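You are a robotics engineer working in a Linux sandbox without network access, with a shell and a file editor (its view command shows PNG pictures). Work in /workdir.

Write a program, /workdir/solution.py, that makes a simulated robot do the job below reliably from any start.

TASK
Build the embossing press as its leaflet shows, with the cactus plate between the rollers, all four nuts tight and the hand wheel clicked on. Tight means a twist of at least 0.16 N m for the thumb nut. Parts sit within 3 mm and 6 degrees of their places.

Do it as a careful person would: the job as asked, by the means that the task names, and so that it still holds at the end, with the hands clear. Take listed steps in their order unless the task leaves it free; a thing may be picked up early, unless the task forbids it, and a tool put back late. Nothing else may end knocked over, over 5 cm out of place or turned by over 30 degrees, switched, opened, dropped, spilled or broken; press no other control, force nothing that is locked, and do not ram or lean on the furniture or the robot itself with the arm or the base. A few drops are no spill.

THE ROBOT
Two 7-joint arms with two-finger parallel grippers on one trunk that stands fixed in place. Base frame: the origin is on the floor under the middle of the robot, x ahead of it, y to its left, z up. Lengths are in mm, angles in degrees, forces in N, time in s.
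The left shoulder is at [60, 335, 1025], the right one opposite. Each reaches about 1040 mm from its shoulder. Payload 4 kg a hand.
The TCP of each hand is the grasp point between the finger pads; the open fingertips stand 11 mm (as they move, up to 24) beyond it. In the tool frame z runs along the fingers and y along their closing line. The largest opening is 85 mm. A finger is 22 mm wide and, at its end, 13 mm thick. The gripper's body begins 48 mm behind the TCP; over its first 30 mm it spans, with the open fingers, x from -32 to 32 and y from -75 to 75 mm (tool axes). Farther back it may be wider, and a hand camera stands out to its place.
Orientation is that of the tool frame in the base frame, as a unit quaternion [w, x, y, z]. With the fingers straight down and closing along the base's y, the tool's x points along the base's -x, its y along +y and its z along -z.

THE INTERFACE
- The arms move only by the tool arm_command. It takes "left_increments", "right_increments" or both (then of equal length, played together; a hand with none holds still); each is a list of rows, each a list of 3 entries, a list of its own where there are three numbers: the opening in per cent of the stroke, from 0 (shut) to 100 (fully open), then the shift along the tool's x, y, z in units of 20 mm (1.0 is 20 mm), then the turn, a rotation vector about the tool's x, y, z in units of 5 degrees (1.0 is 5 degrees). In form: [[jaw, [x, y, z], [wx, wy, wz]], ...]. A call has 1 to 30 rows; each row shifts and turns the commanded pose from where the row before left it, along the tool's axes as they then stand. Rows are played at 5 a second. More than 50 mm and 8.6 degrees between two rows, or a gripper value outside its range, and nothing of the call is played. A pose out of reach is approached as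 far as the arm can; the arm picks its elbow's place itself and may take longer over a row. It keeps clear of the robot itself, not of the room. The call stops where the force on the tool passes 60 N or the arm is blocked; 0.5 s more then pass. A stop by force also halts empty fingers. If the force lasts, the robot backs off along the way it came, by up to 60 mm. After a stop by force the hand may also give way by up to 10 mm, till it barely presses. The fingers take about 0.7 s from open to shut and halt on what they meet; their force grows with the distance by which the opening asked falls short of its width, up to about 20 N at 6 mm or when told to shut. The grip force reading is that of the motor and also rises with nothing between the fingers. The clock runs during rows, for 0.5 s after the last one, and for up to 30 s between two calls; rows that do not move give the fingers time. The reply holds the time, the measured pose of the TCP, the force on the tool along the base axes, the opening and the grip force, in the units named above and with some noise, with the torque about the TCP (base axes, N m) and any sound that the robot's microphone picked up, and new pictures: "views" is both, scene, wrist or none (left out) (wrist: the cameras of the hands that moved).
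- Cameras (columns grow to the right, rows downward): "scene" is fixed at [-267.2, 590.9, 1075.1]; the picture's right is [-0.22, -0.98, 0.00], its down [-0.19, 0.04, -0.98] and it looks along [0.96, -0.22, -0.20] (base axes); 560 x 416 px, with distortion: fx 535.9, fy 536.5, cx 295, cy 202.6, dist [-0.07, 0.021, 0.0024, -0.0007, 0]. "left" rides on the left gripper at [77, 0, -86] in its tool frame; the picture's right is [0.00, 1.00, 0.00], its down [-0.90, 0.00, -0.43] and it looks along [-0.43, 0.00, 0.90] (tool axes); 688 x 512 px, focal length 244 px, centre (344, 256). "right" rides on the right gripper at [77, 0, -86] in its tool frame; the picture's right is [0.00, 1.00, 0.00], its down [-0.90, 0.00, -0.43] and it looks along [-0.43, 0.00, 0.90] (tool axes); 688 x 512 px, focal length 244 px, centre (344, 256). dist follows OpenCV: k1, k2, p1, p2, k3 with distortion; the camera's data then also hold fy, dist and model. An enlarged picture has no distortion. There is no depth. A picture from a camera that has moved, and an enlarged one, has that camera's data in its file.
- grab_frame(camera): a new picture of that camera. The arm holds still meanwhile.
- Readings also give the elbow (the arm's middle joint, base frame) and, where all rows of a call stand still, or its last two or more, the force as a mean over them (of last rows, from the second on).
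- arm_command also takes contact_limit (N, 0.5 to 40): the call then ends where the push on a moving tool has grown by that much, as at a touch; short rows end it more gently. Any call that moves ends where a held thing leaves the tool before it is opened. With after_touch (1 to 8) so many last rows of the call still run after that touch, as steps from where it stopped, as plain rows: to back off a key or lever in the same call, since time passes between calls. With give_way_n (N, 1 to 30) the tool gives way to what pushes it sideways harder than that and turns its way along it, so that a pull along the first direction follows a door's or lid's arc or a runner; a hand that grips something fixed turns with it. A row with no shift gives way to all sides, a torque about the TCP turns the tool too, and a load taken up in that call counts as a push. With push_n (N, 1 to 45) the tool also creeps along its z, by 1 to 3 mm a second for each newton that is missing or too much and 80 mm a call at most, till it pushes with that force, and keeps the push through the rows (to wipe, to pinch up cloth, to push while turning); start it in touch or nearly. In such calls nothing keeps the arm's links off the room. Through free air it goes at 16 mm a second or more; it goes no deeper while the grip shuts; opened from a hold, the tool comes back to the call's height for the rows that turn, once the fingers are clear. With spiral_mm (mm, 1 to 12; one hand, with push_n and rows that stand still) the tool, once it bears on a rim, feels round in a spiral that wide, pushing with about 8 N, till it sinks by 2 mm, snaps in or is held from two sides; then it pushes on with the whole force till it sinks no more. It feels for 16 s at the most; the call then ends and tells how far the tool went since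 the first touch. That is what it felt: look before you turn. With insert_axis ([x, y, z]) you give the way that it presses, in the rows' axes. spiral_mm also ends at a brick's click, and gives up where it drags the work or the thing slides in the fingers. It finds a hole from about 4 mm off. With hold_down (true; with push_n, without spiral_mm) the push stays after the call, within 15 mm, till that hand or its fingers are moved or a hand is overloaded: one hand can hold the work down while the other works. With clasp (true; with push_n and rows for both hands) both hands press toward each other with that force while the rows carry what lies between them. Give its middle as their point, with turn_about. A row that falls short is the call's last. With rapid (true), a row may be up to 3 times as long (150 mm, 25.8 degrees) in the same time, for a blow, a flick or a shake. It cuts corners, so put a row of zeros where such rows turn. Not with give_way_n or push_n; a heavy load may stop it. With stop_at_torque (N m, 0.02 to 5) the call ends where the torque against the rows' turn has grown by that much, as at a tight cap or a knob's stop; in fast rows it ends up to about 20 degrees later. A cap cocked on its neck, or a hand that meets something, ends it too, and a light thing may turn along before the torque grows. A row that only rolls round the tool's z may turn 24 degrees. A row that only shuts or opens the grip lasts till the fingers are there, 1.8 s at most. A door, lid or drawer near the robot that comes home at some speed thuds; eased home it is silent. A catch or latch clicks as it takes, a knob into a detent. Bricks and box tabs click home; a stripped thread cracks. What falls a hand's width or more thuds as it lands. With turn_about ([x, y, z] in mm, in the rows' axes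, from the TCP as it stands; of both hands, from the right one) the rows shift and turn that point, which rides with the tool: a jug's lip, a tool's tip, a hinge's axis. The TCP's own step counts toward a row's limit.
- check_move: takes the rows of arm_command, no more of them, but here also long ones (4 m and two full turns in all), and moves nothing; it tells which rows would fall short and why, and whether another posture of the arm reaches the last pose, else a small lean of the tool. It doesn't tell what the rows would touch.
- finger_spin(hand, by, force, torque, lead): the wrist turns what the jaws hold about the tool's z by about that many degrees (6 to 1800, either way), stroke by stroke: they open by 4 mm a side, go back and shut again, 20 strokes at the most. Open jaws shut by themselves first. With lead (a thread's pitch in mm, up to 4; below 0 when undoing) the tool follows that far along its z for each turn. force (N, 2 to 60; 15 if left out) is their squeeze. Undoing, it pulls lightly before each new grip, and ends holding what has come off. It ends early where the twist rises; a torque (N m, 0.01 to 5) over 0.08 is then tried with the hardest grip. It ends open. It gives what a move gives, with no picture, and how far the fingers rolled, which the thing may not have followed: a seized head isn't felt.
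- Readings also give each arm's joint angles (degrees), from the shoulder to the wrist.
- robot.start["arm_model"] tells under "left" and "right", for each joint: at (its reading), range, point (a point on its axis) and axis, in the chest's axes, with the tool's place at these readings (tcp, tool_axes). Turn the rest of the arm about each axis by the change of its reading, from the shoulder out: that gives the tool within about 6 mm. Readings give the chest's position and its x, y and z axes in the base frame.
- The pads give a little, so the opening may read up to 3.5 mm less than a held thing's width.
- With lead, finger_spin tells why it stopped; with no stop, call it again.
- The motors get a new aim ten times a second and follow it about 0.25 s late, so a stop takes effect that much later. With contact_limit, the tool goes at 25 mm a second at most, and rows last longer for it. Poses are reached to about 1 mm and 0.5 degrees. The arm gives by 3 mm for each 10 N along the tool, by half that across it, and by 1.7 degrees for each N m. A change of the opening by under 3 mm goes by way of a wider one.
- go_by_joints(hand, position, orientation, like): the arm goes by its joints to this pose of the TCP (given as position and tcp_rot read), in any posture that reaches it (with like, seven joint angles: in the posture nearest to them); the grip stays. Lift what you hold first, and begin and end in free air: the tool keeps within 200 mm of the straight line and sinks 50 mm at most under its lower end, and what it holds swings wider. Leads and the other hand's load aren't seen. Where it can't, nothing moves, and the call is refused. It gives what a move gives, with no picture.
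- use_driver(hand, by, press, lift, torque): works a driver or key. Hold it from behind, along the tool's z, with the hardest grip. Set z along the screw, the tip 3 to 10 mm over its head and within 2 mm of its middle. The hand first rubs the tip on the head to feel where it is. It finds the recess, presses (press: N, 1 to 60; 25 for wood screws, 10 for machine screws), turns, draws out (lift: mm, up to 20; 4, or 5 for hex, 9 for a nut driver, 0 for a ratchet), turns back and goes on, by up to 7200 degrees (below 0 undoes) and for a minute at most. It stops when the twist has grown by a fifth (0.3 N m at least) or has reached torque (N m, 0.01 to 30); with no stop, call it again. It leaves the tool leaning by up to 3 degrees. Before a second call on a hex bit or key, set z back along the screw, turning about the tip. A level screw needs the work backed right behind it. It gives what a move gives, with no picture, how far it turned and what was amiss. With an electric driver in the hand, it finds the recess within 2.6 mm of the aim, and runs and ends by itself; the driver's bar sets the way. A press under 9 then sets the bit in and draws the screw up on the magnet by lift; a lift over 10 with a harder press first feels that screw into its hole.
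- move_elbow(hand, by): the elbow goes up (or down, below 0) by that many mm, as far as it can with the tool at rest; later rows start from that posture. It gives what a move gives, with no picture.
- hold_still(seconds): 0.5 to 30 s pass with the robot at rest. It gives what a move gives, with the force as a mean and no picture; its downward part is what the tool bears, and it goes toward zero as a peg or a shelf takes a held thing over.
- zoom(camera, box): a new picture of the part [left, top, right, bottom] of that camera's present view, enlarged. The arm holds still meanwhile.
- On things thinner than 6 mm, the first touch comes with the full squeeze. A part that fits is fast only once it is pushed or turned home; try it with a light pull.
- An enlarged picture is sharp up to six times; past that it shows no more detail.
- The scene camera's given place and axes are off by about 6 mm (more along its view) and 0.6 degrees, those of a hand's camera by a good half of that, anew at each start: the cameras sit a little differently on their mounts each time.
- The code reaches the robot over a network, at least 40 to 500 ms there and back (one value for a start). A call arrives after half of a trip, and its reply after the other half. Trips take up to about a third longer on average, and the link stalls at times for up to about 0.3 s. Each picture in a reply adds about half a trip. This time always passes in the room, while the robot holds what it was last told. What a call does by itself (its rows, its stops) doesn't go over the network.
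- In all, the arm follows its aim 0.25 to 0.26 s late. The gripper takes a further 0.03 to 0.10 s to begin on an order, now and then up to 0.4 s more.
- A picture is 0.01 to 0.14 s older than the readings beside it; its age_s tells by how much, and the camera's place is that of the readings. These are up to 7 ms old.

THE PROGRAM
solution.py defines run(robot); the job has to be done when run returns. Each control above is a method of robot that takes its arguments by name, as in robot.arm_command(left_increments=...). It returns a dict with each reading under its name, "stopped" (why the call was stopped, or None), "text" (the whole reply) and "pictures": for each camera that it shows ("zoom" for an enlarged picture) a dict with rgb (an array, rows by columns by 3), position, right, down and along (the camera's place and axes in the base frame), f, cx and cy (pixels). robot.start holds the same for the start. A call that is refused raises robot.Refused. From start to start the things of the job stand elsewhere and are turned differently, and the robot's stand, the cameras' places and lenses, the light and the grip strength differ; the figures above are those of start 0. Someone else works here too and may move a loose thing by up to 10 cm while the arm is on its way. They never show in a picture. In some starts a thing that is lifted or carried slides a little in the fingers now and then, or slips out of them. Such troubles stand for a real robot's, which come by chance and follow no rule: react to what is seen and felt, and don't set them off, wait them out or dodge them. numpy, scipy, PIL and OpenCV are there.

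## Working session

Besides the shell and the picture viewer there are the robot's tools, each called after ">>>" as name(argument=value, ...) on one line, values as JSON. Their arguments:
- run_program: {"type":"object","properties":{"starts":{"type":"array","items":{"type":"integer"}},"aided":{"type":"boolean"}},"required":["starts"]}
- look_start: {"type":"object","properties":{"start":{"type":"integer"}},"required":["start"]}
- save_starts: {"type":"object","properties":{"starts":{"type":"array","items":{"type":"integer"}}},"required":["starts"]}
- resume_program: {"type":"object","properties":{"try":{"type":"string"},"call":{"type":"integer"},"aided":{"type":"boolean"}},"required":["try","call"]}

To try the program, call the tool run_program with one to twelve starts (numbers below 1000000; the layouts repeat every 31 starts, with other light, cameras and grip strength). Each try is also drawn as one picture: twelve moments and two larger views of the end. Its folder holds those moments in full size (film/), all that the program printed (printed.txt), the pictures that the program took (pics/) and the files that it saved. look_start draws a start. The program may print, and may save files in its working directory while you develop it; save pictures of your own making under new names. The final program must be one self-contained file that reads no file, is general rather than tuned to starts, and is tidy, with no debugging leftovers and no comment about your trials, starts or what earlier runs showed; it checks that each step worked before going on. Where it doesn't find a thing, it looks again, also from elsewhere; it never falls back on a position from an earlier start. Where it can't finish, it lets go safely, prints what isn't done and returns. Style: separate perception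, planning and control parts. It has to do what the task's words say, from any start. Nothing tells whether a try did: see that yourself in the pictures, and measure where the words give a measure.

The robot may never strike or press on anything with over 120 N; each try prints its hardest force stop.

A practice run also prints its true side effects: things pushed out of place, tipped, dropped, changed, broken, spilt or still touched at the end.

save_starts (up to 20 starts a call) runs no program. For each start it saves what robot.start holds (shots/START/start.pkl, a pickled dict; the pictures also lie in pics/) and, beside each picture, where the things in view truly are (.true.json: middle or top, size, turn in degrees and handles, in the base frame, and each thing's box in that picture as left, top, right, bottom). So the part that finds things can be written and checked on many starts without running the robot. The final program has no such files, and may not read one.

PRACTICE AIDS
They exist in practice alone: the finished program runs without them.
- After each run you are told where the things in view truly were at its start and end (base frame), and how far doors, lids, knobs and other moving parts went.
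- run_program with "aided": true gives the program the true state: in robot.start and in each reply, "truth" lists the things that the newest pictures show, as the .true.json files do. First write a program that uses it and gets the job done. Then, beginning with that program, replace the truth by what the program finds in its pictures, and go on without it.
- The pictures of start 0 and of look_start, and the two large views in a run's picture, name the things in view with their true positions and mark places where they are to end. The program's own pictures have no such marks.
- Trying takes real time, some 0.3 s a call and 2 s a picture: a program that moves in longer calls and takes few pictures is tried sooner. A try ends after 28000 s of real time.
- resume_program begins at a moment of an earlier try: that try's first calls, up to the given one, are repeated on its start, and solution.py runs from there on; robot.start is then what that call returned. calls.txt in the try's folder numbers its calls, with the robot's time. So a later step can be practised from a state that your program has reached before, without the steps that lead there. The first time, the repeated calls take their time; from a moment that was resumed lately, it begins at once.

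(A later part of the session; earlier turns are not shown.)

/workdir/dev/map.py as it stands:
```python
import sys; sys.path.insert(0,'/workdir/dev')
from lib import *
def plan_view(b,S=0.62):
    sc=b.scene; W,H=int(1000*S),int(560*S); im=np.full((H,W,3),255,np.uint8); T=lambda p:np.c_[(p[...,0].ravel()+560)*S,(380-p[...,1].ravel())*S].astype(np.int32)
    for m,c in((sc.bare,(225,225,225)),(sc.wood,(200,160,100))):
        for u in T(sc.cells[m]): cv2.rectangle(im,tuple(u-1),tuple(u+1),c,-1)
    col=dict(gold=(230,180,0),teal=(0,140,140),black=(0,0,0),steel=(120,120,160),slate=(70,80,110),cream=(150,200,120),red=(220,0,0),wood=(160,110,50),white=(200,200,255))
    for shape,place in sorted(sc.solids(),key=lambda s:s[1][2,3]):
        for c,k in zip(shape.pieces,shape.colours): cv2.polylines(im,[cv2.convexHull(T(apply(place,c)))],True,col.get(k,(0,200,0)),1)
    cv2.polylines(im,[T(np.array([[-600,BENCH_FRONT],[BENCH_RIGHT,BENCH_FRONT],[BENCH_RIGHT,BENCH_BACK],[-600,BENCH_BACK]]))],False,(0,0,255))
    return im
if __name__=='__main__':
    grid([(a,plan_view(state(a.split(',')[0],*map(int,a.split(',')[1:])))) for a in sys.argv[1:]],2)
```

>>> run_program(starts=[141,144,152,153,154,158,124,128,129,130,131,132])

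```text
start 141: the program ran to its end; ended at 1133 s after 402 calls; force stops 0; side effects: none; picture: runs/024_start141/film.png
truly, at the start (base frame, mm): brass bearing block middle [630.0, -358.0, 756.0], turned -121.0 degrees; brass bearing block middle [677.0, -403.0, 756.0], turned -6.0 degrees; brass bearing block middle [580.0, -425.0, 756.0], turned -133.0 degrees; brass bearing block middle [633.0, -263.0, 756.0], turned -162.0 degrees; steel roller middle [625.0, 85.0, 761.0], turned -102.0 degrees; black roller middle [648.0, 147.0, 761.0], turned -102.0 degrees; cactus embossing plate middle [750.0, -100.0, 759.0], turned -90.0 degrees; feed table middle [916.0, 199.0, 743.0], turned -131.0 degrees; yellow cap bar middle [693.0, -259.0, 745.0], turned -115.0 degrees; feed table middle [564.0, -185.0, 750.0], turned 35.0 degrees; yellow cap bar middle [756.0, 301.0, 745.0], turned -119.0 degrees; thumb nut middle [740.0, 211.0, 747.0], turned 1.0 degrees; thumb nut middle [758.0, 137.0, 747.0], turned -19.0 degrees; thumb nut middle [790.0, 203.0, 747.0], turned -30.0 degrees; thumb nut middle [829.0, 149.0, 747.0], turned 34.0 degrees; red hand wheel middle [765.0, -393.0, 771.0], turned -76.0 degrees
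truly, at the end (base frame, mm): brass bearing block middle [595.0, -100.0, 766.0], turned -90.0 degrees; brass bearing block middle [595.0, -100.0, 799.0], turned 90.0 degrees; brass bearing block middle [675.0, -100.0, 799.0], turned -90.0 degrees; steel roller middle [626.0, -100.0, 777.0], turned -90.0 degrees; black roller middle [635.0, -100.0, 809.0], turned -90.0 degrees; cactus embossing plate middle [636.0, -100.0, 793.0], turned -90.0 degrees; feed table middle [635.0, -158.0, 787.0], turned -90.0 degrees; yellow cap bar middle [674.0, -100.0, 820.0], turned -90.0 degrees; feed table middle [635.0, -42.0, 787.0], turned -90.0 degrees; yellow cap bar middle [756.0, 301.0, 745.0], turned -119.0 degrees; thumb nut middle [740.0, 211.0, 747.0], turned 1.0 degrees; thumb nut middle [758.0, 137.0, 747.0], turned -19.0 degrees; thumb nut middle [790.0, 203.0, 747.0], turned -30.0 degrees; thumb nut middle [829.0, 149.0, 747.0], turned 34.0 degrees; red hand wheel middle [765.0, -393.0, 771.0], turned -76.0 degrees; picket fence middle [558.0, 535.0, 780.0], turned -90.0 degrees

start 144: the program ran to its end; ended at 1982 s after 595 calls; force stops 0; side effects: none; picture: runs/024_start144/film.png
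truly, at the start (base frame, mm): brass bearing block middle [527.0, -171.0, 756.0], turned -114.0 degrees; brass bearing block middle [703.0, -419.0, 756.0], turned -8.0 degrees; brass bearing block middle [765.0, -449.0, 756.0], turned 97.0 degrees; brass bearing block middle [535.0, -53.0, 756.0], turned 135.0 degrees; steel roller middle [649.0, 107.0, 761.0], turned -73.0 degrees; black roller middle [638.0, 173.0, 761.0], turned -73.0 degrees; cactus embossing plate middle [753.0, -92.0, 759.0], turned -89.0 degrees; feed table middle [821.0, 167.0, 757.0], turned -21.0 degrees; yellow cap bar middle [578.0, -292.0, 745.0], turned 63.0 degrees; feed table middle [663.0, -325.0, 743.0], turned 179.0 degrees; yellow cap bar middle [932.0, 218.0, 745.0], turned 112.0 degrees; thumb nut middle [768.0, 229.0, 747.0], turned -5.0 degrees; thumb nut middle [759.0, 160.0, 747.0], turned -13.0 degrees; thumb nut middle [827.0, 219.0, 747.0], turned 15.0 degrees; red hand wheel middle [615.0, -406.0, 771.0], turned -91.0 degrees; wheel block middle [611.0, -404.0, 747.0], turned -91.0 degrees
truly, at the end (base frame, mm): brass bearing block middle [675.0, -100.0, 766.0], turned -90.0 degrees; brass bearing block middle [675.0, -100.0, 799.0], turned -90.0 degrees; brass bearing block middle [595.0, -100.0, 799.0], turned 90.0 degrees; brass bearing block middle [595.0, -100.0, 766.0], turned -90.0 degrees; steel roller middle [626.0, -100.0, 777.0], turned -90.0 degrees; black roller middle [635.0, -100.0, 809.0], turned -90.0 degrees; cactus embossing plate middle [635.0, -100.0, 793.0], turned -89.0 degrees; feed table middle [635.0, -42.0, 787.0], turned 90.0 degrees; yellow cap bar middle [674.0, -100.0, 820.0], turned 90.0 degrees; feed table middle [635.0, -157.0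, 787.0], turned -90.0 degrees; yellow cap bar middle [596.0, -100.0, 820.0], turned -90.0 degrees; thumb nut middle [595.0, -71.0, 832.0], turned -79.0 degrees; thumb nut middle [675.0, -71.0, 832.0], turned -65.0 degrees; thumb nut middle [595.0, -129.0, 832.0], turned -23.0 degrees; thumb nut middle [675.0, -129.0, 832.0], turned -23.0 degrees; red hand wheel middle [569.0, -100.0, 777.0], turned -90.0 degrees
The press is built.

start 152: the program ran to its end; ended at 2329 s after 670 calls; force stops 0; side effects: none; picture: runs/024_start152/film.png
truly, at the start (base frame, mm): brass bearing block middle [668.0, -315.0, 756.0], turned 40.0 degrees; brass bearing block middle [546.0, -400.0, 756.0], turned 80.0 degrees; brass bearing block middle [544.0, -202.0, 756.0], turned -138.0 degrees; brass bearing block middle [551.0, -93.0, 756.0], turned 50.0 degrees; steel roller middle [609.0, 43.0, 761.0], turned -86.0 degrees; black roller middle [614.0, 109.0, 761.0], turned -86.0 degrees; cactus embossing plate middle [742.0, -121.0, 759.0], turned -87.0 degrees; feed table middle [644.0, -36.0, 751.0], turned 161.0 degrees; yellow cap bar middle [810.0, -410.0, 745.0], turned 66.0 degrees; feed table middle [660.0, -415.0, 743.0], turned 78.0 degrees; yellow cap bar middle [697.0, 173.0, 745.0], turned 6.0 degrees; thumb nut middle [873.0, 142.0, 747.0], turned -4.0 degrees; thumb nut middle [739.0, 114.0, 747.0], turned -11.0 degrees; thumb nut middle [821.0, 183.0, 747.0], turned 11.0 degrees; thumb nut middle [822.0, 116.0, 747.0], turned 161.0 degrees; red hand wheel middle [743.0, -400.0, 771.0], turned -96.0 degrees
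truly, at the end (base frame, mm): brass bearing block middle [675.0, -150.0, 799.0], turned 90.0 degrees; brass bearing block middle [595.0, -150.0, 799.0], turned 90.0 degrees; brass bearing block middle [675.0, -150.0, 766.0], turned -90.0 degrees; brass bearing block middle [595.0, -150.0, 766.0], turned -90.0 degrees; steel roller middle [627.0, -150.0, 777.0], turned -90.0 degrees; black roller middle [636.0, -149.0, 809.0], turned -90.0 degrees; cactus embossing plate middle [635.0, -152.0, 793.0], turned -91.0 degrees; feed table middle [635.0, -92.0, 787.0], turned 90.0 degrees; yellow cap bar middle [675.0, -151.0, 820.0], turned -90.0 degrees; feed table middle [635.0, -208.0, 787.0], turned 90.0 degrees; yellow cap bar middle [596.0, -150.0, 820.0], turned 90.0 degrees; thumb nut middle [595.0, -121.0, 832.0], turned 4.0 degrees; thumb nut middle [675.0, -121.0, 832.0], turned -69.0 degrees; thumb nut middle [595.0, -179.0, 832.0], turned -30.0 degrees; thumb nut middle [675.0, -179.0, 832.0], turned 112.0 degrees; red hand wheel middle [569.0, -150.0, 777.0], turned -90.0 degrees
The press is built.

start 153: the program ran to its end; ended at 702 s after 318 calls; force stops 0; side effects: none; picture: runs/024_start153/film.png
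truly, at the start (base frame, mm): brass bearing block middle [560.0, -30.0, 756.0], turned 2.0 degrees; brass bearing block middle [618.0, -343.0, 756.0], turned 174.0 degrees; brass bearing block middle [561.0, -438.0, 756.0], turned -91.0 degrees; brass bearing block middle [556.0, -148.0, 756.0], turned -90.0 degrees; steel roller middle [620.0, 42.0, 761.0], turned -78.0 degrees; black roller middle [616.0, 108.0, 761.0], turned -78.0 degrees; cactus embossing plate middle [717.0, -108.0, 757.0], turned 95.0 degrees; feed table middle [888.0, 123.0, 743.0], turned 145.0 degrees; yellow cap bar middle [553.0, -294.0, 745.0], turned 124.0 degrees; feed table middle [582.0, -256.0, 753.0], turned -174.0 degrees; yellow cap bar middle [843.0, 218.0, 745.0], turned -137.0 degrees; thumb nut middle [747.0, 174.0, 747.0], turned -35.0 degrees; thumb nut middle [726.0, 102.0, 747.0], turned 19.0 degrees; thumb nut middle [820.0, 158.0, 747.0], turned 0.0 degrees; thumb nut middle [791.0, 111.0, 747.0], turned 40.0 degrees; red hand wheel middle [642.0, -452.0, 771.0], turned -109.0 degrees
truly, at the end (base frame, mm): brass bearing block middle [595.0, -150.0, 799.0], turned 90.0 degrees; brass bearing block middle [595.0, -150.0, 766.0], turned -90.0 degrees; brass bearing block middle [675.0, -150.0, 766.0], turned -90.0 degrees; brass bearing block middle [675.0, -150.0, 799.0], turned -90.0 degrees; steel roller middle [626.0, -149.0, 777.0], turned -90.0 degrees; black roller middle [616.0, 108.0, 761.0], turned -78.0 degrees; cactus embossing plate middle [717.0, -108.0, 757.0], turned 96.0 degrees; feed table middle [635.0, -92.0, 787.0], turned -90.0 degrees; yellow cap bar middle [553.0, -294.0, 745.0], turned 124.0 degrees; feed table middle [635.0, -208.0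, 787.0], turned -90.0 degrees; yellow cap bar middle [843.0, 218.0, 745.0], turned -137.0 degrees; thumb nut middle [747.0, 174.0, 747.0], turned -35.0 degrees; thumb nut middle [726.0, 102.0, 747.0], turned 19.0 degrees; thumb nut middle [820.0, 158.0, 747.0], turned 0.0 degrees; thumb nut middle [791.0, 111.0, 747.0], turned 40.0 degrees; red hand wheel middle [642.0, -452.0, 771.0], turned -109.0 degrees

start 154: the program ran to its end; ended at 2290 s after 631 calls; force stops 0; side effects: none; picture: runs/024_start154/film.png
truly, at the start (base frame, mm): brass bearing block middle [520.0, -476.0, 756.0], turned 121.0 degrees; brass bearing block middle [622.0, -455.0, 756.0], turned 87.0 degrees; brass bearing block middle [671.0, -293.0, 756.0], turned 17.0 degrees; brass bearing block middle [586.0, -385.0, 756.0], turned -134.0 degrees; steel roller middle [580.0, 49.0, 761.0], turned -94.0 degrees; black roller middle [593.0, 114.0, 761.0], turned -94.0 degrees; cactus embossing plate middle [727.0, -63.0, 759.0], turned 87.0 degrees; feed table middle [908.0, 186.0, 753.0], turned 12.0 degrees; yellow cap bar middle [819.0, -475.0, 745.0], turned 133.0 degrees; feed table middle [746.0, -305.0, 759.0], turned -86.0 degrees; yellow cap bar middle [927.0, 175.0, 745.0], turned 152.0 degrees; thumb nut middle [707.0, 76.0, 747.0], turned 30.0 degrees; thumb nut middle [765.0, 79.0, 747.0], turned -117.0 degrees; thumb nut middle [758.0, 235.0, 747.0], turned 30.0 degrees; thumb nut middle [713.0, 140.0, 747.0], turned -14.0 degrees; red hand wheel middle [660.0, -381.0, 771.0], turned -74.0 degrees
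truly, at the end (base frame, mm): brass bearing block middle [675.0, -150.0, 766.0], turned 90.0 degrees; brass bearing block middle [675.0, -150.0, 799.0], turned 90.0 degrees; brass bearing block middle [595.0, -150.0, 799.0], turned 90.0 degrees; brass bearing block middle [595.0, -150.0, 766.0], turned -90.0 degrees; steel roller middle [626.0, -150.0, 777.0], turned -90.0 degrees; black roller middle [636.0, -150.0, 809.0], turned -90.0 degrees; cactus embossing plate middle [636.0, -150.0, 793.0], turned -90.0 degrees; feed table middle [635.0, -92.0, 787.0], turned 90.0 degrees; yellow cap bar middle [675.0, -151.0, 820.0], turned -90.0 degrees; feed table middle [635.0, -208.0, 787.0], turned 90.0 degrees; yellow cap bar middle [595.0, -149.0, 820.0], turned -90.0 degrees; thumb nut middle [675.0, -121.0, 832.0], turned -61.0 degrees; thumb nut middle [675.0, -179.0, 832.0], turned 104.0 degrees; thumb nut middle [595.0, -179.0, 832.0], turned -34.0 degrees; thumb nut middle [595.0, -121.0, 832.0], turned -53.0 degrees; red hand wheel middle [569.0, -150.0, 777.0], turned -90.0 degrees
The press is built.

start 158: the program ran to its end; ended at 1925 s after 622 calls; force stops 0; side effects: none; picture: runs/024_start158/film.png
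truly, at the start (base frame, mm): brass bearing block middle [736.0, 84.0, 756.0], turned -117.0 degrees; brass bearing block middle [905.0, 150.0, 756.0], turned -22.0 degrees; brass bearing block middle [622.0, 156.0, 756.0], turned -100.0 degrees; brass bearing block middle [666.0, 85.0, 756.0], turned -34.0 degrees; steel roller middle [431.0, 433.0, 761.0], turned -36.0 degrees; black roller middle [383.0, 480.0, 761.0], turned -36.0 degrees; cactus embossing plate middle [672.0, 389.0, 759.0], turned -45.0 degrees; feed table middle [564.0, 667.0, 751.0], turned 38.0 degrees; yellow cap bar middle [716.0, 204.0, 745.0], turned 97.0 degrees; feed table middle [692.0, 240.0, 753.0], turned -114.0 degrees; yellow cap bar middle [473.0, 729.0, 745.0], turned -140.0 degrees; thumb nut middle [449.0, 583.0, 747.0], turned 33.0 degrees; thumb nut middle [489.0, 539.0, 747.0], turned -128.0 degrees; thumb nut middle [503.0, 669.0, 751.0], turned 63.0 degrees; thumb nut middle [550.0, 620.0, 747.0], turned 55.0 degrees; red hand wheel middle [856.0, 199.0, 771.0], turned -51.0 degrees
truly, at the end (base frame, mm): brass bearing block middle [619.0, 336.0, 799.0], turned 135.0 degrees; brass bearing block middle [563.0, 279.0, 799.0], turned -45.0 degrees; brass bearing block middle [619.0, 336.0, 766.0], turned -45.0 degrees; brass bearing block middle [562.0, 279.0, 766.0], turned -45.0 degrees; steel roller middle [584.0, 301.0, 777.0], turned -45.0 degrees; black roller middle [591.0, 308.0, 809.0], turned -45.0 degrees; cactus embossing plate middle [590.0, 308.0, 793.0], turned -45.0 degrees; feed table middle [550.0, 348.0, 787.0], turned 135.0 degrees; yellow cap bar middle [619.0, 336.0, 820.0], turned 135.0 degrees; feed table middle [632.0, 266.0, 787.0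], turned -45.0 degrees; yellow cap bar middle [563.0, 280.0, 820.0], turned 135.0 degrees; thumb nut middle [639.0, 315.0, 832.0], turned -25.0 degrees; thumb nut middle [598.0, 356.0, 832.0], turned 176.0 degrees; thumb nut middle [542.0, 300.0, 832.0], turned 41.0 degrees; thumb nut middle [583.0, 259.0, 832.0], turned -107.0 degrees; red hand wheel middle [543.0, 261.0, 777.0], turned -45.0 degrees
The press is built.

start 124: the program ran to its end; ended at 1664 s after 491 calls; force stops 0; side effects: none; picture: runs/024_start124/film.png
truly, at the start (base frame, mm): brass bearing block middle [429.0, 345.0, 756.0], turned -129.0 degrees; brass bearing block middle [578.0, 229.0, 756.0], turned -50.0 degrees; brass bearing block middle [886.0, 174.0, 756.0], turned 93.0 degrees; brass bearing block middle [721.0, 81.0, 756.0], turned 48.0 degrees; steel roller middle [393.0, 401.0, 761.0], turned -45.0 degrees; black roller middle [353.0, 455.0, 761.0], turned -45.0 degrees; cactus embossing plate middle [635.0, 418.0, 759.0], turned -45.0 degrees; feed table middle [426.0, 563.0, 749.0], turned 159.0 degrees; yellow cap bar middle [688.0, 209.0, 745.0], turned -99.0 degrees; feed table middle [767.0, 185.0, 743.0], turned 140.0 degrees; yellow cap bar middle [386.0, 553.0, 745.0], turned -21.0 degrees; thumb nut middle [601.0, 636.0, 747.0], turned 35.0 degrees; thumb nut middle [465.0, 479.0, 747.0], turned 15.0 degrees; thumb nut middle [448.0, 649.0, 747.0], turned 29.0 degrees; thumb nut middle [531.0, 610.0, 747.0], turned 72.0 degrees; red hand wheel middle [817.0, 242.0, 771.0], turned -45.0 degrees
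truly, at the end (base frame, mm): brass bearing block middle [584.0, 371.0, 766.0], turned 135.0 degrees; brass bearing block middle [527.0, 314.0, 766.0], turned -45.0 degrees; brass bearing block middle [527.0, 315.0, 799.0], turned -45.0 degrees; brass bearing block middle [584.0, 371.0, 799.0], turned -45.0 degrees; steel roller middle [549.0, 337.0, 777.0], turned -45.0 degrees; black roller middle [555.0, 343.0, 809.0], turned -45.0 degrees; cactus embossing plate middle [554.0, 342.0, 793.0], turned -45.0 degrees; feed table middle [596.0, 301.0, 787.0], turned 135.0 degrees; yellow cap bar middle [528.0, 314.0, 820.0], turned -45.0 degrees; feed table middle [514.0, 383.0, 787.0], turned 135.0 degrees; yellow cap bar middle [583.0, 371.0, 820.0], turned -45.0 degrees; thumb nut middle [547.0, 294.0, 832.0], turned -110.0 degrees; thumb nut middle [563.0, 392.0, 832.0], turned -22.0 degrees; thumb nut middle [604.0, 351.0, 832.0], turned -48.0 degrees; thumb nut middle [506.0, 335.0, 832.0], turned -2.0 degrees; red hand wheel middle [508.0, 296.0, 777.0], turned -45.0 degrees
The press is built.

start 128: the program ran to its end; ended at 1851 s after 604 calls; force stops 0; side effects: none; picture: runs/024_start128/film.png
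truly, at the start (base frame, mm): brass bearing block middle [692.0, 274.0, 756.0], turned -64.0 degrees; brass bearing block middle [562.0, 258.0, 756.0], turned 105.0 degrees; brass bearing block middle [659.0, 175.0, 756.0], turned 24.0 degrees; brass bearing block middle [712.0, 142.0, 756.0], turned -141.0 degrees; steel roller middle [368.0, 541.0, 761.0], turned -36.0 degrees; black roller middle [320.0, 587.0, 761.0], turned -36.0 degrees; cactus embossing plate middle [571.0, 486.0, 759.0], turned 131.0 degrees; feed table middle [450.0, 758.0, 750.0], turned -109.0 degrees; yellow cap bar middle [877.0, 343.0, 745.0], turned 58.0 degrees; feed table middle [596.0, 338.0, 748.0], turned -138.0 degrees; yellow cap bar middle [302.0, 672.0, 745.0], turned 31.0 degrees; thumb nut middle [325.0, 759.0, 747.0], turned 52.0 degrees; thumb nut middle [377.0, 671.0, 747.0], turned 28.0 degrees; thumb nut middle [414.0, 768.0, 750.0], turned 51.0 degrees; thumb nut middle [427.0, 712.0, 747.0], turned 44.0 degrees; red hand wheel middle [749.0, 232.0, 771.0], turned -42.0 degrees
truly, at the end (base frame, mm): brass bearing block middle [456.0, 385.0, 766.0], turned -46.0 degrees; brass bearing block middle [513.0, 442.0, 766.0], turned 134.0 degrees; brass bearing block middle [513.0, 442.0, 799.0], turned -45.0 degrees; brass bearing block middle [456.0, 386.0, 799.0], turned 135.0 degrees; steel roller middle [478.0, 408.0, 777.0], turned -46.0 degrees; black roller middle [485.0, 414.0, 809.0], turned -45.0 degrees; cactus embossing plate middle [483.0, 414.0, 793.0], turned -45.0 degrees; feed table middle [525.0, 372.0, 787.0], turned -45.0 degrees; yellow cap bar middle [456.0, 385.0, 820.0], turned -45.0 degrees; feed table middle [443.0, 455.0, 787.0],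 turned 135.0 degrees; yellow cap bar middle [513.0, 441.0, 820.0], turned -45.0 degrees; thumb nut middle [533.0, 421.0, 832.0], turned -17.0 degrees; thumb nut middle [492.0, 462.0, 832.0], turned -31.0 degrees; thumb nut middle [477.0, 365.0, 832.0], turned 89.0 degrees; thumb nut middle [436.0, 406.0, 832.0], turned -120.0 degrees; red hand wheel middle [437.0, 367.0, 777.0], turned -46.0 degrees
The press is built.

start 129: the program ran to its end; ended at 1731 s after 508 calls; force stops 0; side effects: none; picture: runs/024_start129/film.png
truly, at the start (base frame, mm): brass bearing block middle [289.0, -633.0, 756.0], turned 51.0 degrees; brass bearing block middle [346.0, -788.0, 756.0], turned 116.0 degrees; brass bearing block middle [221.0, -571.0, 756.0], turned 6.0 degrees; brass bearing block middle [399.0, -582.0, 756.0], turned -173.0 degrees; steel roller middle [552.0, -286.0, 761.0], turned -138.0 degrees; black roller middle [608.0, -250.0, 761.0], turned -138.0 degrees; cactus embossing plate middle [525.0, -534.0, 759.0], turned -136.0 degrees; feed table middle [410.0, -362.0, 743.0], turned -129.0 degrees; yellow cap bar middle [190.0, -656.0, 745.0], turned -73.0 degrees; feed table middle [407.0, -764.0, 743.0], turned 136.0 degrees; yellow cap bar middle [555.0, -427.0, 745.0], turned -135.0 degrees; thumb nut middle [665.0, -360.0, 747.0], turned -47.0 degrees; thumb nut middle [700.0, -310.0, 747.0], turned -25.0 degrees; thumb nut middle [813.0, -389.0, 747.0], turned -41.0 degrees; thumb nut middle [758.0, -325.0, 747.0], turned 106.0 degrees; red hand wheel middle [323.0, -709.0, 771.0], turned -143.0 degrees
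truly, at the end (base frame, mm): brass bearing block middle [421.0, -421.0, 766.0], turned -135.0 degrees; brass bearing block middle [421.0, -421.0, 799.0], turned -135.0 degrees; brass bearing block middle [478.0, -478.0, 766.0], turned 45.0 degrees; brass bearing block middle [477.0, -478.0, 799.0], turned -135.0 degrees; steel roller middle [443.0, -443.0, 777.0], turned -135.0 degrees; black roller middle [449.0, -450.0, 809.0], turned -135.0 degrees; cactus embossing plate middle [450.0, -449.0, 793.0], turned -135.0 degrees; feed table middle [408.0, -490.0, 787.0], turned 45.0 degrees; yellow cap bar middle [478.0, -477.0, 820.0], turned 45.0 degrees; feed table middle [491.0, -408.0, 787.0], turned -135.0 degrees; yellow cap bar middle [421.0, -420.0, 820.0], turned -135.0 degrees; thumb nut middle [498.0, -457.0, 832.0], turned -106.0 degrees; thumb nut middle [457.0, -498.0, 832.0], turned -61.0 degrees; thumb nut middle [400.0, -441.0, 832.0], turned 15.0 degrees; thumb nut middle [441.0, -400.0, 832.0], turned 55.0 degrees; red hand wheel middle [402.0, -402.0, 777.0], turned -135.0 degrees
The press is built.

start 130: the program ran to its end; ended at 1674 s after 491 calls; force stops 0; side effects: none; picture: runs/024_start130/film.png
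truly, at the start (base frame, mm): brass bearing block middle [553.0, 293.0, 756.0], turned -137.0 degrees; brass bearing block middle [624.0, 230.0, 756.0], turned 172.0 degrees; brass bearing block middle [715.0, 216.0, 756.0], turned 147.0 degrees; brass bearing block middle [486.0, 390.0, 756.0], turned 159.0 degrees; steel roller middle [441.0, 516.0, 761.0], turned -39.0 degrees; black roller middle [395.0, 565.0, 761.0], turned -39.0 degrees; cactus embossing plate middle [637.0, 495.0, 759.0], turned -45.0 degrees; feed table middle [482.0, 851.0, 743.0], turned 67.0 degrees; yellow cap bar middle [860.0, 251.0, 745.0], turned 44.0 degrees; feed table middle [698.0, 330.0, 743.0], turned 106.0 degrees; yellow cap bar middle [579.0, 801.0, 745.0], turned -52.0 degrees; thumb nut middle [405.0, 714.0, 747.0], turned -64.0 degrees; thumb nut middle [453.0, 655.0, 747.0], turned 17.0 degrees; thumb nut middle [455.0, 750.0, 747.0], turned 22.0 degrees; thumb nut middle [507.0, 690.0, 747.0], turned -4.0 degrees; red hand wheel middle [820.0, 311.0, 771.0], turned -43.0 degrees
truly, at the end (base frame, mm): brass bearing block middle [584.0, 442.0, 766.0], turned 135.0 degrees; brass bearing block middle [527.0, 385.0, 766.0], turned 135.0 degrees; brass bearing block middle [527.0, 386.0, 799.0], turned 135.0 degrees; brass bearing block middle [584.0, 442.0, 799.0], turned -45.0 degrees; steel roller middle [549.0, 407.0, 777.0], turned -45.0 degrees; black roller middle [555.0, 414.0, 809.0], turned -45.0 degrees; cactus embossing plate middle [554.0, 414.0, 793.0], turned -46.0 degrees; feed table middle [514.0, 455.0, 787.0], turned -45.0 degrees; yellow cap bar middle [527.0, 386.0, 820.0], turned -46.0 degrees; feed table middle [596.0, 373.0, 787.0],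 turned 135.0 degrees; yellow cap bar middle [584.0, 441.0, 820.0], turned 135.0 degrees; thumb nut middle [604.0, 421.0, 832.0], turned -122.0 degrees; thumb nut middle [563.0, 462.0, 832.0], turned -30.0 degrees; thumb nut middle [547.0, 365.0, 832.0], turned -46.0 degrees; thumb nut middle [506.0, 406.0, 832.0], turned -30.0 degrees; red hand wheel middle [508.0, 367.0, 777.0], turned -45.0 degrees
The press is built.

start 131: the program ran to its end; ended at 2031 s after 670 calls; force stops 0; side effects: none; picture: runs/024_start131/film.png
truly, at the start (base frame, mm): brass bearing block middle [543.0, -159.0, 756.0], turned 73.0 degrees; brass bearing block middle [690.0, -468.0, 756.0], turned 17.0 degrees; brass bearing block middle [650.0, -296.0, 756.0], turned -180.0 degrees; brass bearing block middle [568.0, -293.0, 756.0], turned 23.0 degrees; steel roller middle [611.0, 28.0, 761.0], turned -92.0 degrees; black roller middle [623.0, 93.0, 761.0], turned -92.0 degrees; cactus embossing plate middle [734.0, -122.0, 759.0], turned -89.0 degrees; feed table middle [758.0, 122.0, 750.0], turned 5.0 degrees; yellow cap bar middle [575.0, -414.0, 745.0], turned 115.0 degrees; feed table middle [559.0, -405.0, 753.0], turned -146.0 degrees; yellow cap bar middle [926.0, 186.0, 745.0], turned -142.0 degrees; thumb nut middle [777.0, 216.0, 747.0], turned -8.0 degrees; thumb nut middle [710.0, 149.0, 747.0], turned 21.0 degrees; thumb nut middle [835.0, 183.0, 747.0], turned -15.0 degrees; thumb nut middle [866.0, 114.0, 747.0], turned -11.0 degrees; red hand wheel middle [716.0, -399.0, 771.0], turned -97.0 degrees
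truly, at the end (base frame, mm): brass bearing block middle [595.0, -150.0, 799.0], turned 90.0 degrees; brass bearing block middle [675.0, -150.0, 799.0], turned -90.0 degrees; brass bearing block middle [595.0, -150.0, 766.0], turned 90.0 degrees; steel roller middle [626.0, -150.0, 777.0], turned -90.0 degrees; black roller middle [636.0, -150.0, 809.0], turned -90.0 degrees; cactus embossing plate middle [636.0, -151.0, 793.0], turned -89.0 degrees; feed table middle [635.0, -92.0, 787.0], turned -88.0 degrees; yellow cap bar middle [675.0, -150.0, 820.0], turned -90.0 degrees; feed table middle [635.0, -208.0, 787.0], turned -90.0 degrees; yellow cap bar middle [595.0, -151.0, 820.0], turned 90.0 degrees; thumb nut middle [675.0, -179.0, 832.0], turned -25.0 degrees; thumb nut middle [675.0, -121.0, 832.0], turned -35.0 degrees; thumb nut middle [595.0, -179.0, 832.0], turned -82.0 degrees; thumb nut middle [595.0, -121.0, 832.0], turned 133.0 degrees; red hand wheel middle [569.0, -150.0, 777.0], turned -90.0 degrees; picket fence middle [558.0, 485.0, 780.0], turned -90.0 degrees
The press is built.

start 132: the program ran to its end; ended at 1163 s after 213 calls; force stops 0; side effects: none; picture: runs/024_start132/film.png
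truly, at the start (base frame, mm): brass bearing block middle [296.0, -541.0, 756.0], turned 102.0 degrees; brass bearing block middle [351.0, -862.0, 756.0], turned -71.0 degrees; brass bearing block middle [296.0, -628.0, 756.0], turned 36.0 degrees; brass bearing block middle [245.0, -660.0, 756.0], turned 76.0 degrees; steel roller middle [489.0, -319.0, 761.0], turned -150.0 degrees; black roller middle [551.0, -294.0, 761.0], turned -150.0 degrees; cactus embossing plate middle [481.0, -565.0, 759.0], turned -131.0 degrees; feed table middle [669.0, -337.0, 752.0], turned 52.0 degrees; yellow cap bar middle [208.0, -741.0, 745.0], turned -56.0 degrees; feed table middle [152.0, -628.0, 743.0], turned 24.0 degrees; yellow cap bar middle [841.0, -371.0, 745.0], turned 141.0 degrees; thumb nut middle [728.0, -361.0, 747.0], turned -67.0 degrees; thumb nut middle [672.0, -375.0, 747.0], turned -68.0 degrees; thumb nut middle [765.0, -496.0, 747.0], turned -46.0 degrees; thumb nut middle [746.0, -423.0, 747.0], turned -144.0 degrees; red hand wheel middle [326.0, -800.0, 771.0], turned -118.0 degrees
truly, at the end (base frame, mm): brass bearing block middle [442.0, -512.0, 766.0], turned -135.0 degrees; brass bearing block middle [351.0, -862.0, 756.0], turned -71.0 degrees; brass bearing block middle [296.0, -629.0, 756.0], turned 37.0 degrees; brass bearing block middle [386.0, -456.0, 766.0], turned -135.0 degrees; steel roller middle [457.0, -365.0, 753.0], turned 41.0 degrees; black roller middle [552.0, -294.0, 761.0], turned -149.0 degrees; cactus embossing plate middle [109.0, -656.0, 748.0], turned -17.0 degrees; feed table middle [669.0, -337.0, 752.0], turned 52.0 degrees; yellow cap bar middle [208.0, -742.0, 745.0], turned -56.0 degrees; feed table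 middle [152.0, -627.0, 743.0], turned 25.0 degrees; yellow cap bar middle [841.0, -371.0, 745.0], turned 141.0 degrees; thumb nut middle [728.0, -361.0, 747.0], turned -67.0 degrees; thumb nut middle [672.0, -375.0, 747.0], turned -68.0 degrees; thumb nut middle [765.0, -496.0, 747.0], turned -46.0 degrees; thumb nut middle [746.0, -423.0, 747.0], turned -144.0 degrees; red hand wheel middle [326.0, -800.0, 771.0], turned -118.0 degrees
rocess_time()>900: raise TimeoutError('dev cpu limit')
                               ^^^^^^^^^^^^^^^^^^^^^^^^^^^^^^^^^^^
TimeoutError: dev cpu limit
```

```bash
cd /workdir; for s in 141 144 152 153 154 158 124 128 129 130 131 132; do echo "== $s $(tail -1 runs/024_start$s/log.txt | cut -c1-60)"; grep PRINT runs/024_start$s/log.txt | grep -v "Not done" | uniq -c | cut -c1-150; done; cat dev/s.py
```

```text
== 141 real 1743.8515965938568 cpu 450.111825718
     12 PRINT front cap bar: the cap bar can't be taken hold of
== 144 real 1981.6683886051178 cpu 209.375918292
      1 PRINT The press is built.
== 152 real 2394.7056901454926 cpu 348.770563384
      1 PRINT lower back block: the bearing block is no longer where it was
      1 PRINT The press is built.
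== 153 real 1198.2196803092957 cpu 232.734763449
     12 PRINT cactus plate: the cactus plate can't be taken hold of
== 154 real 2228.0499687194824 cpu 269.59268269
      1 PRINT left feed table: the feed table is no longer where it was
      1 PRINT black roller: the right arm was stopped on its way
      1 PRINT thumb nut 2: the right arm was stopped on its way
      1 PRINT The press is built.
== 158 real 2069.4133582115173 cpu 250.819778952
      1 PRINT upper front block: the bearing block is no longer where it was
      2 PRINT right feed table: the left arm was stopped on its way
      1 PRINT The press is built.
== 124 real 1711.9433085918427 cpu 172.057797626
      1 PRINT The press is built.
== 128 real 1882.1837286949158 cpu 189.049077315
      1 PRINT right feed table: the fingers didn't close on the feed table
      1 PRINT left feed table: the fingers didn't close on the feed table
      2 PRINT left feed table: the feed table is no longer where it was
      1 PRINT The press is built.
== 129 real 1730.58580327034 cpu 151.62414659
      1 PRINT The press is built.
== 130 real 1797.7090201377869 cpu 195.522783992
      1 PRINT The press is built.
== 131 real 2052.6412410736084 cpu 238.700191654
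      1 PRINT thumb nut 2: the right arm was stopped on its way
      1 PRINT thumb nut 3: the right arm was stopped on its way
      1 PRINT The press is built.
== 132 real 2216.9861857891083 cpu 915.501457932
      1 PRINT steel roller: the right arm was stopped on its way
      3 PRINT steel roller: the steel roller can't be taken hold of
      1 PRINT steel roller: the cactus plate has left the hand
import sys,glob,re
run=sys.argv[1]; d=sorted(glob.glob(f'/workdir/runs/{run}' if '_' in run else f'/workdir/runs/*_start{run}'))[-1]
L=open(d+'/log.txt').read().split('\n'); pat=sys.argv[2] if len(sys.argv)>2 else None; lim=int(sys.argv[3]) if len(sys.argv)>3 else 60
on=pat is None; n=0; out=[]
for l in L:
    m=re.match(r'#(\d+) (\w+)',l)
    if m:
        n=int(m[1]); x=re.search(r' j6 [-\d.]+ (.+)$',l)
        if not x: continue
        t=x[1].replace('; the commanded pose is now the measured one','')
        t=re.sub(r'( \| )?stops so far.*?\d N','',t).strip()
        if not t or 'changed by as much as was asked' in t and 'heard' not in t: continue
        if re.fullmatch(r'stopped: contact.*|.*touch.*',t) and 'heard' not in t and 'left the' not in t and m[2]=='arm_command' and len(t)<120: continue
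        l=f'{m[2]} {t}'
    if l.startswith('STEP') and pat: on=bool(re.search(pat,l))
    if not on or l.startswith(('   seed','   new','   review','route','press','Trace','  ')) and not l.startswith('   slid') or not l: continue
    l=re.sub(r'-?\d+\.\d{3,}',lambda m:f'{float(m[0]):.2f}',l).replace('-0.0 ','0 ').replace('.0 ',' ').replace('.0]',']')
    out.append(f'{n} {l}'[:230])
print('\n'.join(out[:lim]))
```

```bash
cd /workdir && python3 dev/s.py 024_start132 'steel roller' 70
```

```text
68 STEP steel roller 68
72 inspected [-167 -54 20.8 -14.8 0 -0.3] 0.69
72 TRANSFER right [0 0 -20.6 90 0 0] [-167 -53.9 41.4 75.2 0.3 180] [0 0 57.1 90 0 180] [ 0.  0. 30.] 42 35 6.26
74 hover [-166.9 -52.6 20.7 -14.8 0 -0.7] 0.87 122 (1.41, 0.40)
80 in hand [0 0.3 -0.4 0.1 0 0.6] 0.86 80
81 go_by_joints stopped (right hand): the held thing left the tool
81 PRINT steel roller: the right arm was stopped on its way
81 STEP steel roller 81
90 SEAT lower back block [-0.2 -0.5 0.3 -0.3 -1 -0.3] 0.86 51
90 SEAT lower back block [-0.5 -0.2 0.3 -1.1 1.4 -0.3] 0.86 80
90 SEAT lower back block [-0.2 -0.7 1.7 0.9 0.4 1.7] 0.81 75
90 SEAT lower front block [-0.1 -0.2 0.2 0.4 -0.9 -0.5] 0.90 56
90 SEAT lower front block [-0.7 -0.1 0 -0.6 0.8 -0.1] 0.78 86
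90 SEAT lower front block [-0.4 0.1 0.3 1.4 0.8 -1] 0.76 66
94 inspected [-113.3 -43.4 13 -3.5 0 -0.1] 0.81
94 PRINT steel roller: the steel roller can't be taken hold of
94 STEP steel roller 94
98 inspected [-113.7 -43.3 12.9 -3.2 0 -0.1] 0.81
98 PRINT steel roller: the steel roller can't be taken hold of
98 STEP steel roller 98
102 inspected [-113.7 -43.5 12.8 -3.3 0 0.1] 0.83
102 PRINT steel roller: the steel roller can't be taken hold of
102 STEP steel roller 102
124 inspected [27.7 125.2 13 94.3 0 -0.1] 0.55
128 plate balance -0.56 4358.49
128 inspected [9.8 104.4 18.9 3.8 -0.2 0.1] 0.89
128 STAGING cactus plate right [42.6 0 19.9 0 7.5 180] [52.3 107.2 39 3.8 7.3 -179.9] [173 -20.4 22.9 90 7.5 180] 68 53.74
130 hover [10.5 104.3 19 3.7 0.5 0] 0.93 147 (0.71, 0.70)
136 in hand [-0.5 -0.3 0 0.2 -0.1 -0] 0.89 106
140 in hand [-0.2 0.2 0.4 -0.2 0.4 0.1] 0.87 99
144 STEP steel roller 144
169 STEP steel roller 169
175 STEP steel roller 175
179 inspected [167.4 -25.7 13 -5.1 0 0] 0.75
184 plate balance 0.12 3774.22
184 inspected [175.1 -59.7 22 -88.1 11.8 -9.2] 0.76
184 STAGING cactus plate right [-42.6 0 19.9 180 7.5 180] [177.1 -21.9 50 93.1 -4.4 -171] [310.7 -32.1 22.9 120 7.5 180] 68 64.74
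186 hover [175 -56.7 19.9 -87.9 11.8 -9.4] 0.67 161 (3.61, 0.27)
192    slid [1.8 0.4 -0.1 -0.7 -0.2 0.3] 0.63 105 firm 0.62 107
192 in hand [-1.6 0.5 -0.1 -0.7 -0.2 -0.1] 0.62 107
194    slid [14.5 -0.4 0.2 -0.3 0.7 -0.1] 0.67 97 firm 0.59 108
194 in hand [-0.6 -0.3 0 -0.2 0 -0] 0.59 108
195 arm_command stopped in row 5 (right hand): the held thing left the tool
195 PRINT steel roller: the cactus plate has left the hand
195 STEP steel roller 195
213 TimeoutError: dev cpu limit
213 real 2216.99 cpu 915.50
```

```bash
cd /workdir && for s in 154 158 131 132; do grep -B1 "PRINT.*stopped on its way" runs/024_start$s/log.txt | grep -v PRINT | sed 's/.*j6//' | cut -c1-200; done
```

```text
 77.0 stopped (right hand): the held thing left the tool; the commanded pose is now the measured one
--
 32.4 stopped (right hand): the held thing left the tool; the commanded pose is now the measured one
 63.8 stopped (left hand): the held thing left the tool; the commanded pose is now the measured one
--
 63.1 stopped (left hand): the held thing left the tool; the commanded pose is now the measured one
 63.2 stopped (right hand): the held thing left the tool; the commanded pose is now the measured one
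--
 63.7 stopped (right hand): the held thing left the tool; the commanded pose is now the measured one
 45.3 stopped (right hand): the held thing left the tool; the commanded pose is now the measured one
```

View /workdir/runs/024_start132/film.png

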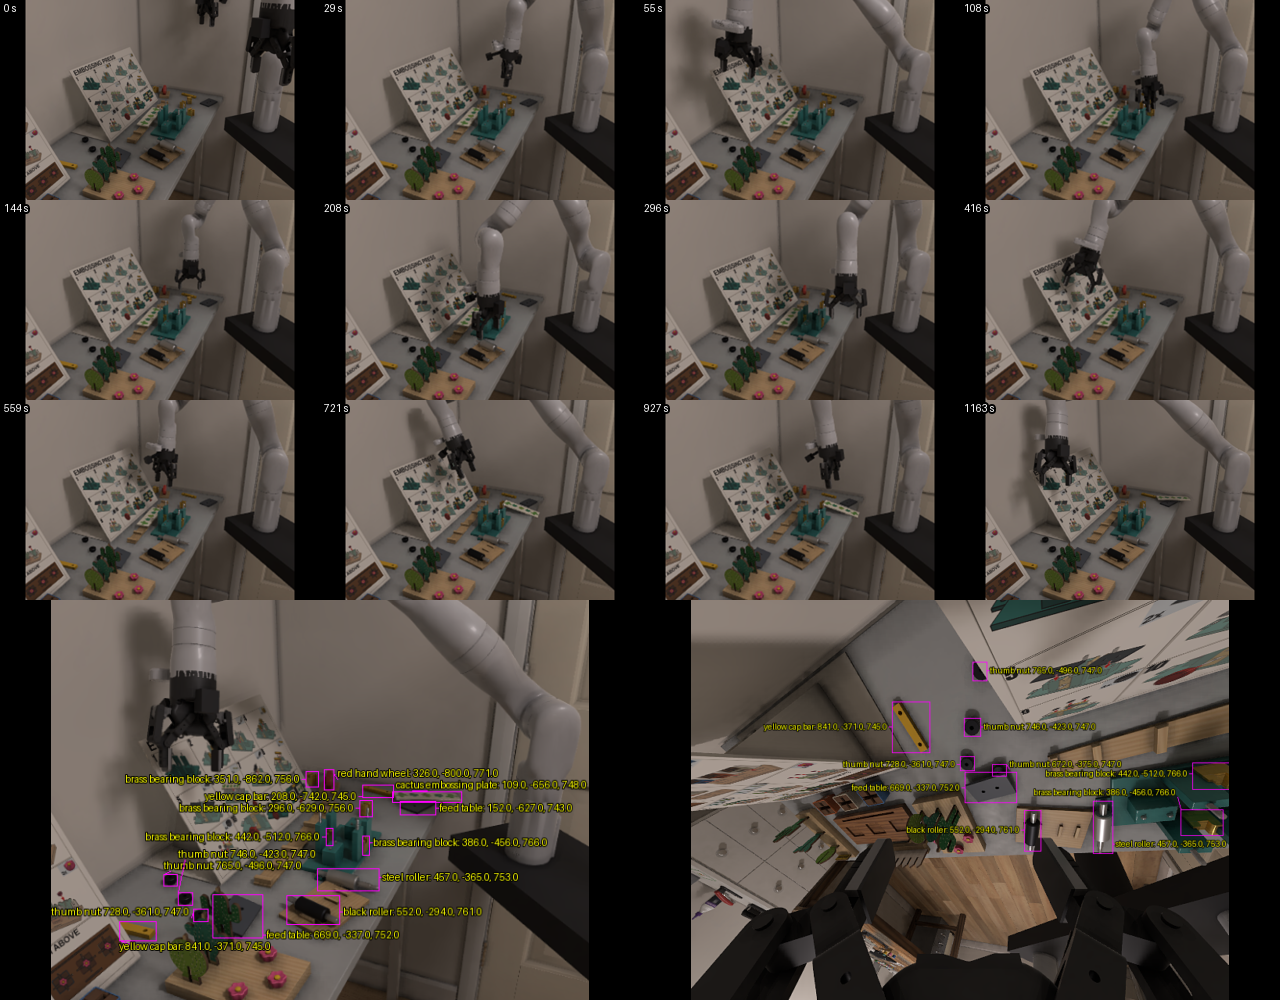

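```bash
cd /workdir && export OMP_NUM_THREADS=1 OPENBLAS_NUM_THREADS=1; python3 dev/s.py 024_start153 'cactus plate' 8; python3 dev/s.py 024_start141 'front cap' 4; python3 dev/why.py 024_start153,-42,82 024_start141,-401,121 024_start132,-113,-43; python3 dev/map.py 024_start153 024_start141 024_start132,102
```

```text
237 STEP cactus plate 237
242 plate balance 0.58 4560.76
242 inspected [-41.4 81.9 15.4 -174.6 -0.1 -32.9] 0.83
242 PRINT cactus plate: the cactus plate can't be taken hold of
242 STEP cactus plate 242
248 plate balance 0.63 4133.72
248 inspected [-41.2 82.4 15.6 -174.7 -0.1 -30.6] 0.77
248 PRINT cactus plate: the cactus plate can't be taken hold of
282 STEP front cap bar 282
288 inspected [-400.3 121.1 5 -28.7 0.1 0.1] 0.96
288 PRINT front cap bar: the cap bar can't be taken hold of
288 STEP front cap bar 288
cactus plate [ -41.36   82.43   14.91 -174.57   -0.15  -33.15] lift [ 0.  0. 30.]
  right {52.0: (0, 0)} 1.8
  left {52.0: (0, 0)} 0.0
cap bar [-400.88  120.84    5.07  -28.62   -0.04   -0.25] lift [ 0.  0. 30.]
  right {16.0: (53, 0), 10.0: (0, 0)} 0.8
    16 [-387.  114.   25.  151.  -52. -180.] 43 -14.7 {'garden board': -14.7}
    16 [-396.  118.   25.  151.  -52. -180.] 45 -19.0 {'garden board': -19.0}
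  left {16.0: (526, 0), 10.0: (0, 0)} 0.3
    16 [-401.  121.   26.  151.    0. -180.] 3 -13.1 {'garden board': -13.1}
    16 [-401.  121.   27.  151.    0. -180.] 5 -13.1 {'garden board': -13.1}
steel roller [-113.74  -43.51   12.82   -3.27   -0.      0.06] lift [ 0.  0. 30.]
  right {26.0: (459, 0)} 0.7
    26 [-114.  -44.   32.   87.   -0.  180.] 1 -4.6 {'frame': -4.6, 'wood': -2.4}
    26 [-114.  -44.   33.   87.   -0.  180.] 1 -4.6 {'frame': -4.6, 'wood': -1.4}
  left {26.0: (98, 0)} 0.1
    26 [-114.  -50.   28.   87.  -23.  180.] 12 -3.5 {'frame': -2.5, 'wood': -3.5}
    26 [-114.  -50.   29.   87.  -23.  180.] 12 -3.5 {'frame': -2.5, 'wood': -3.5}
```

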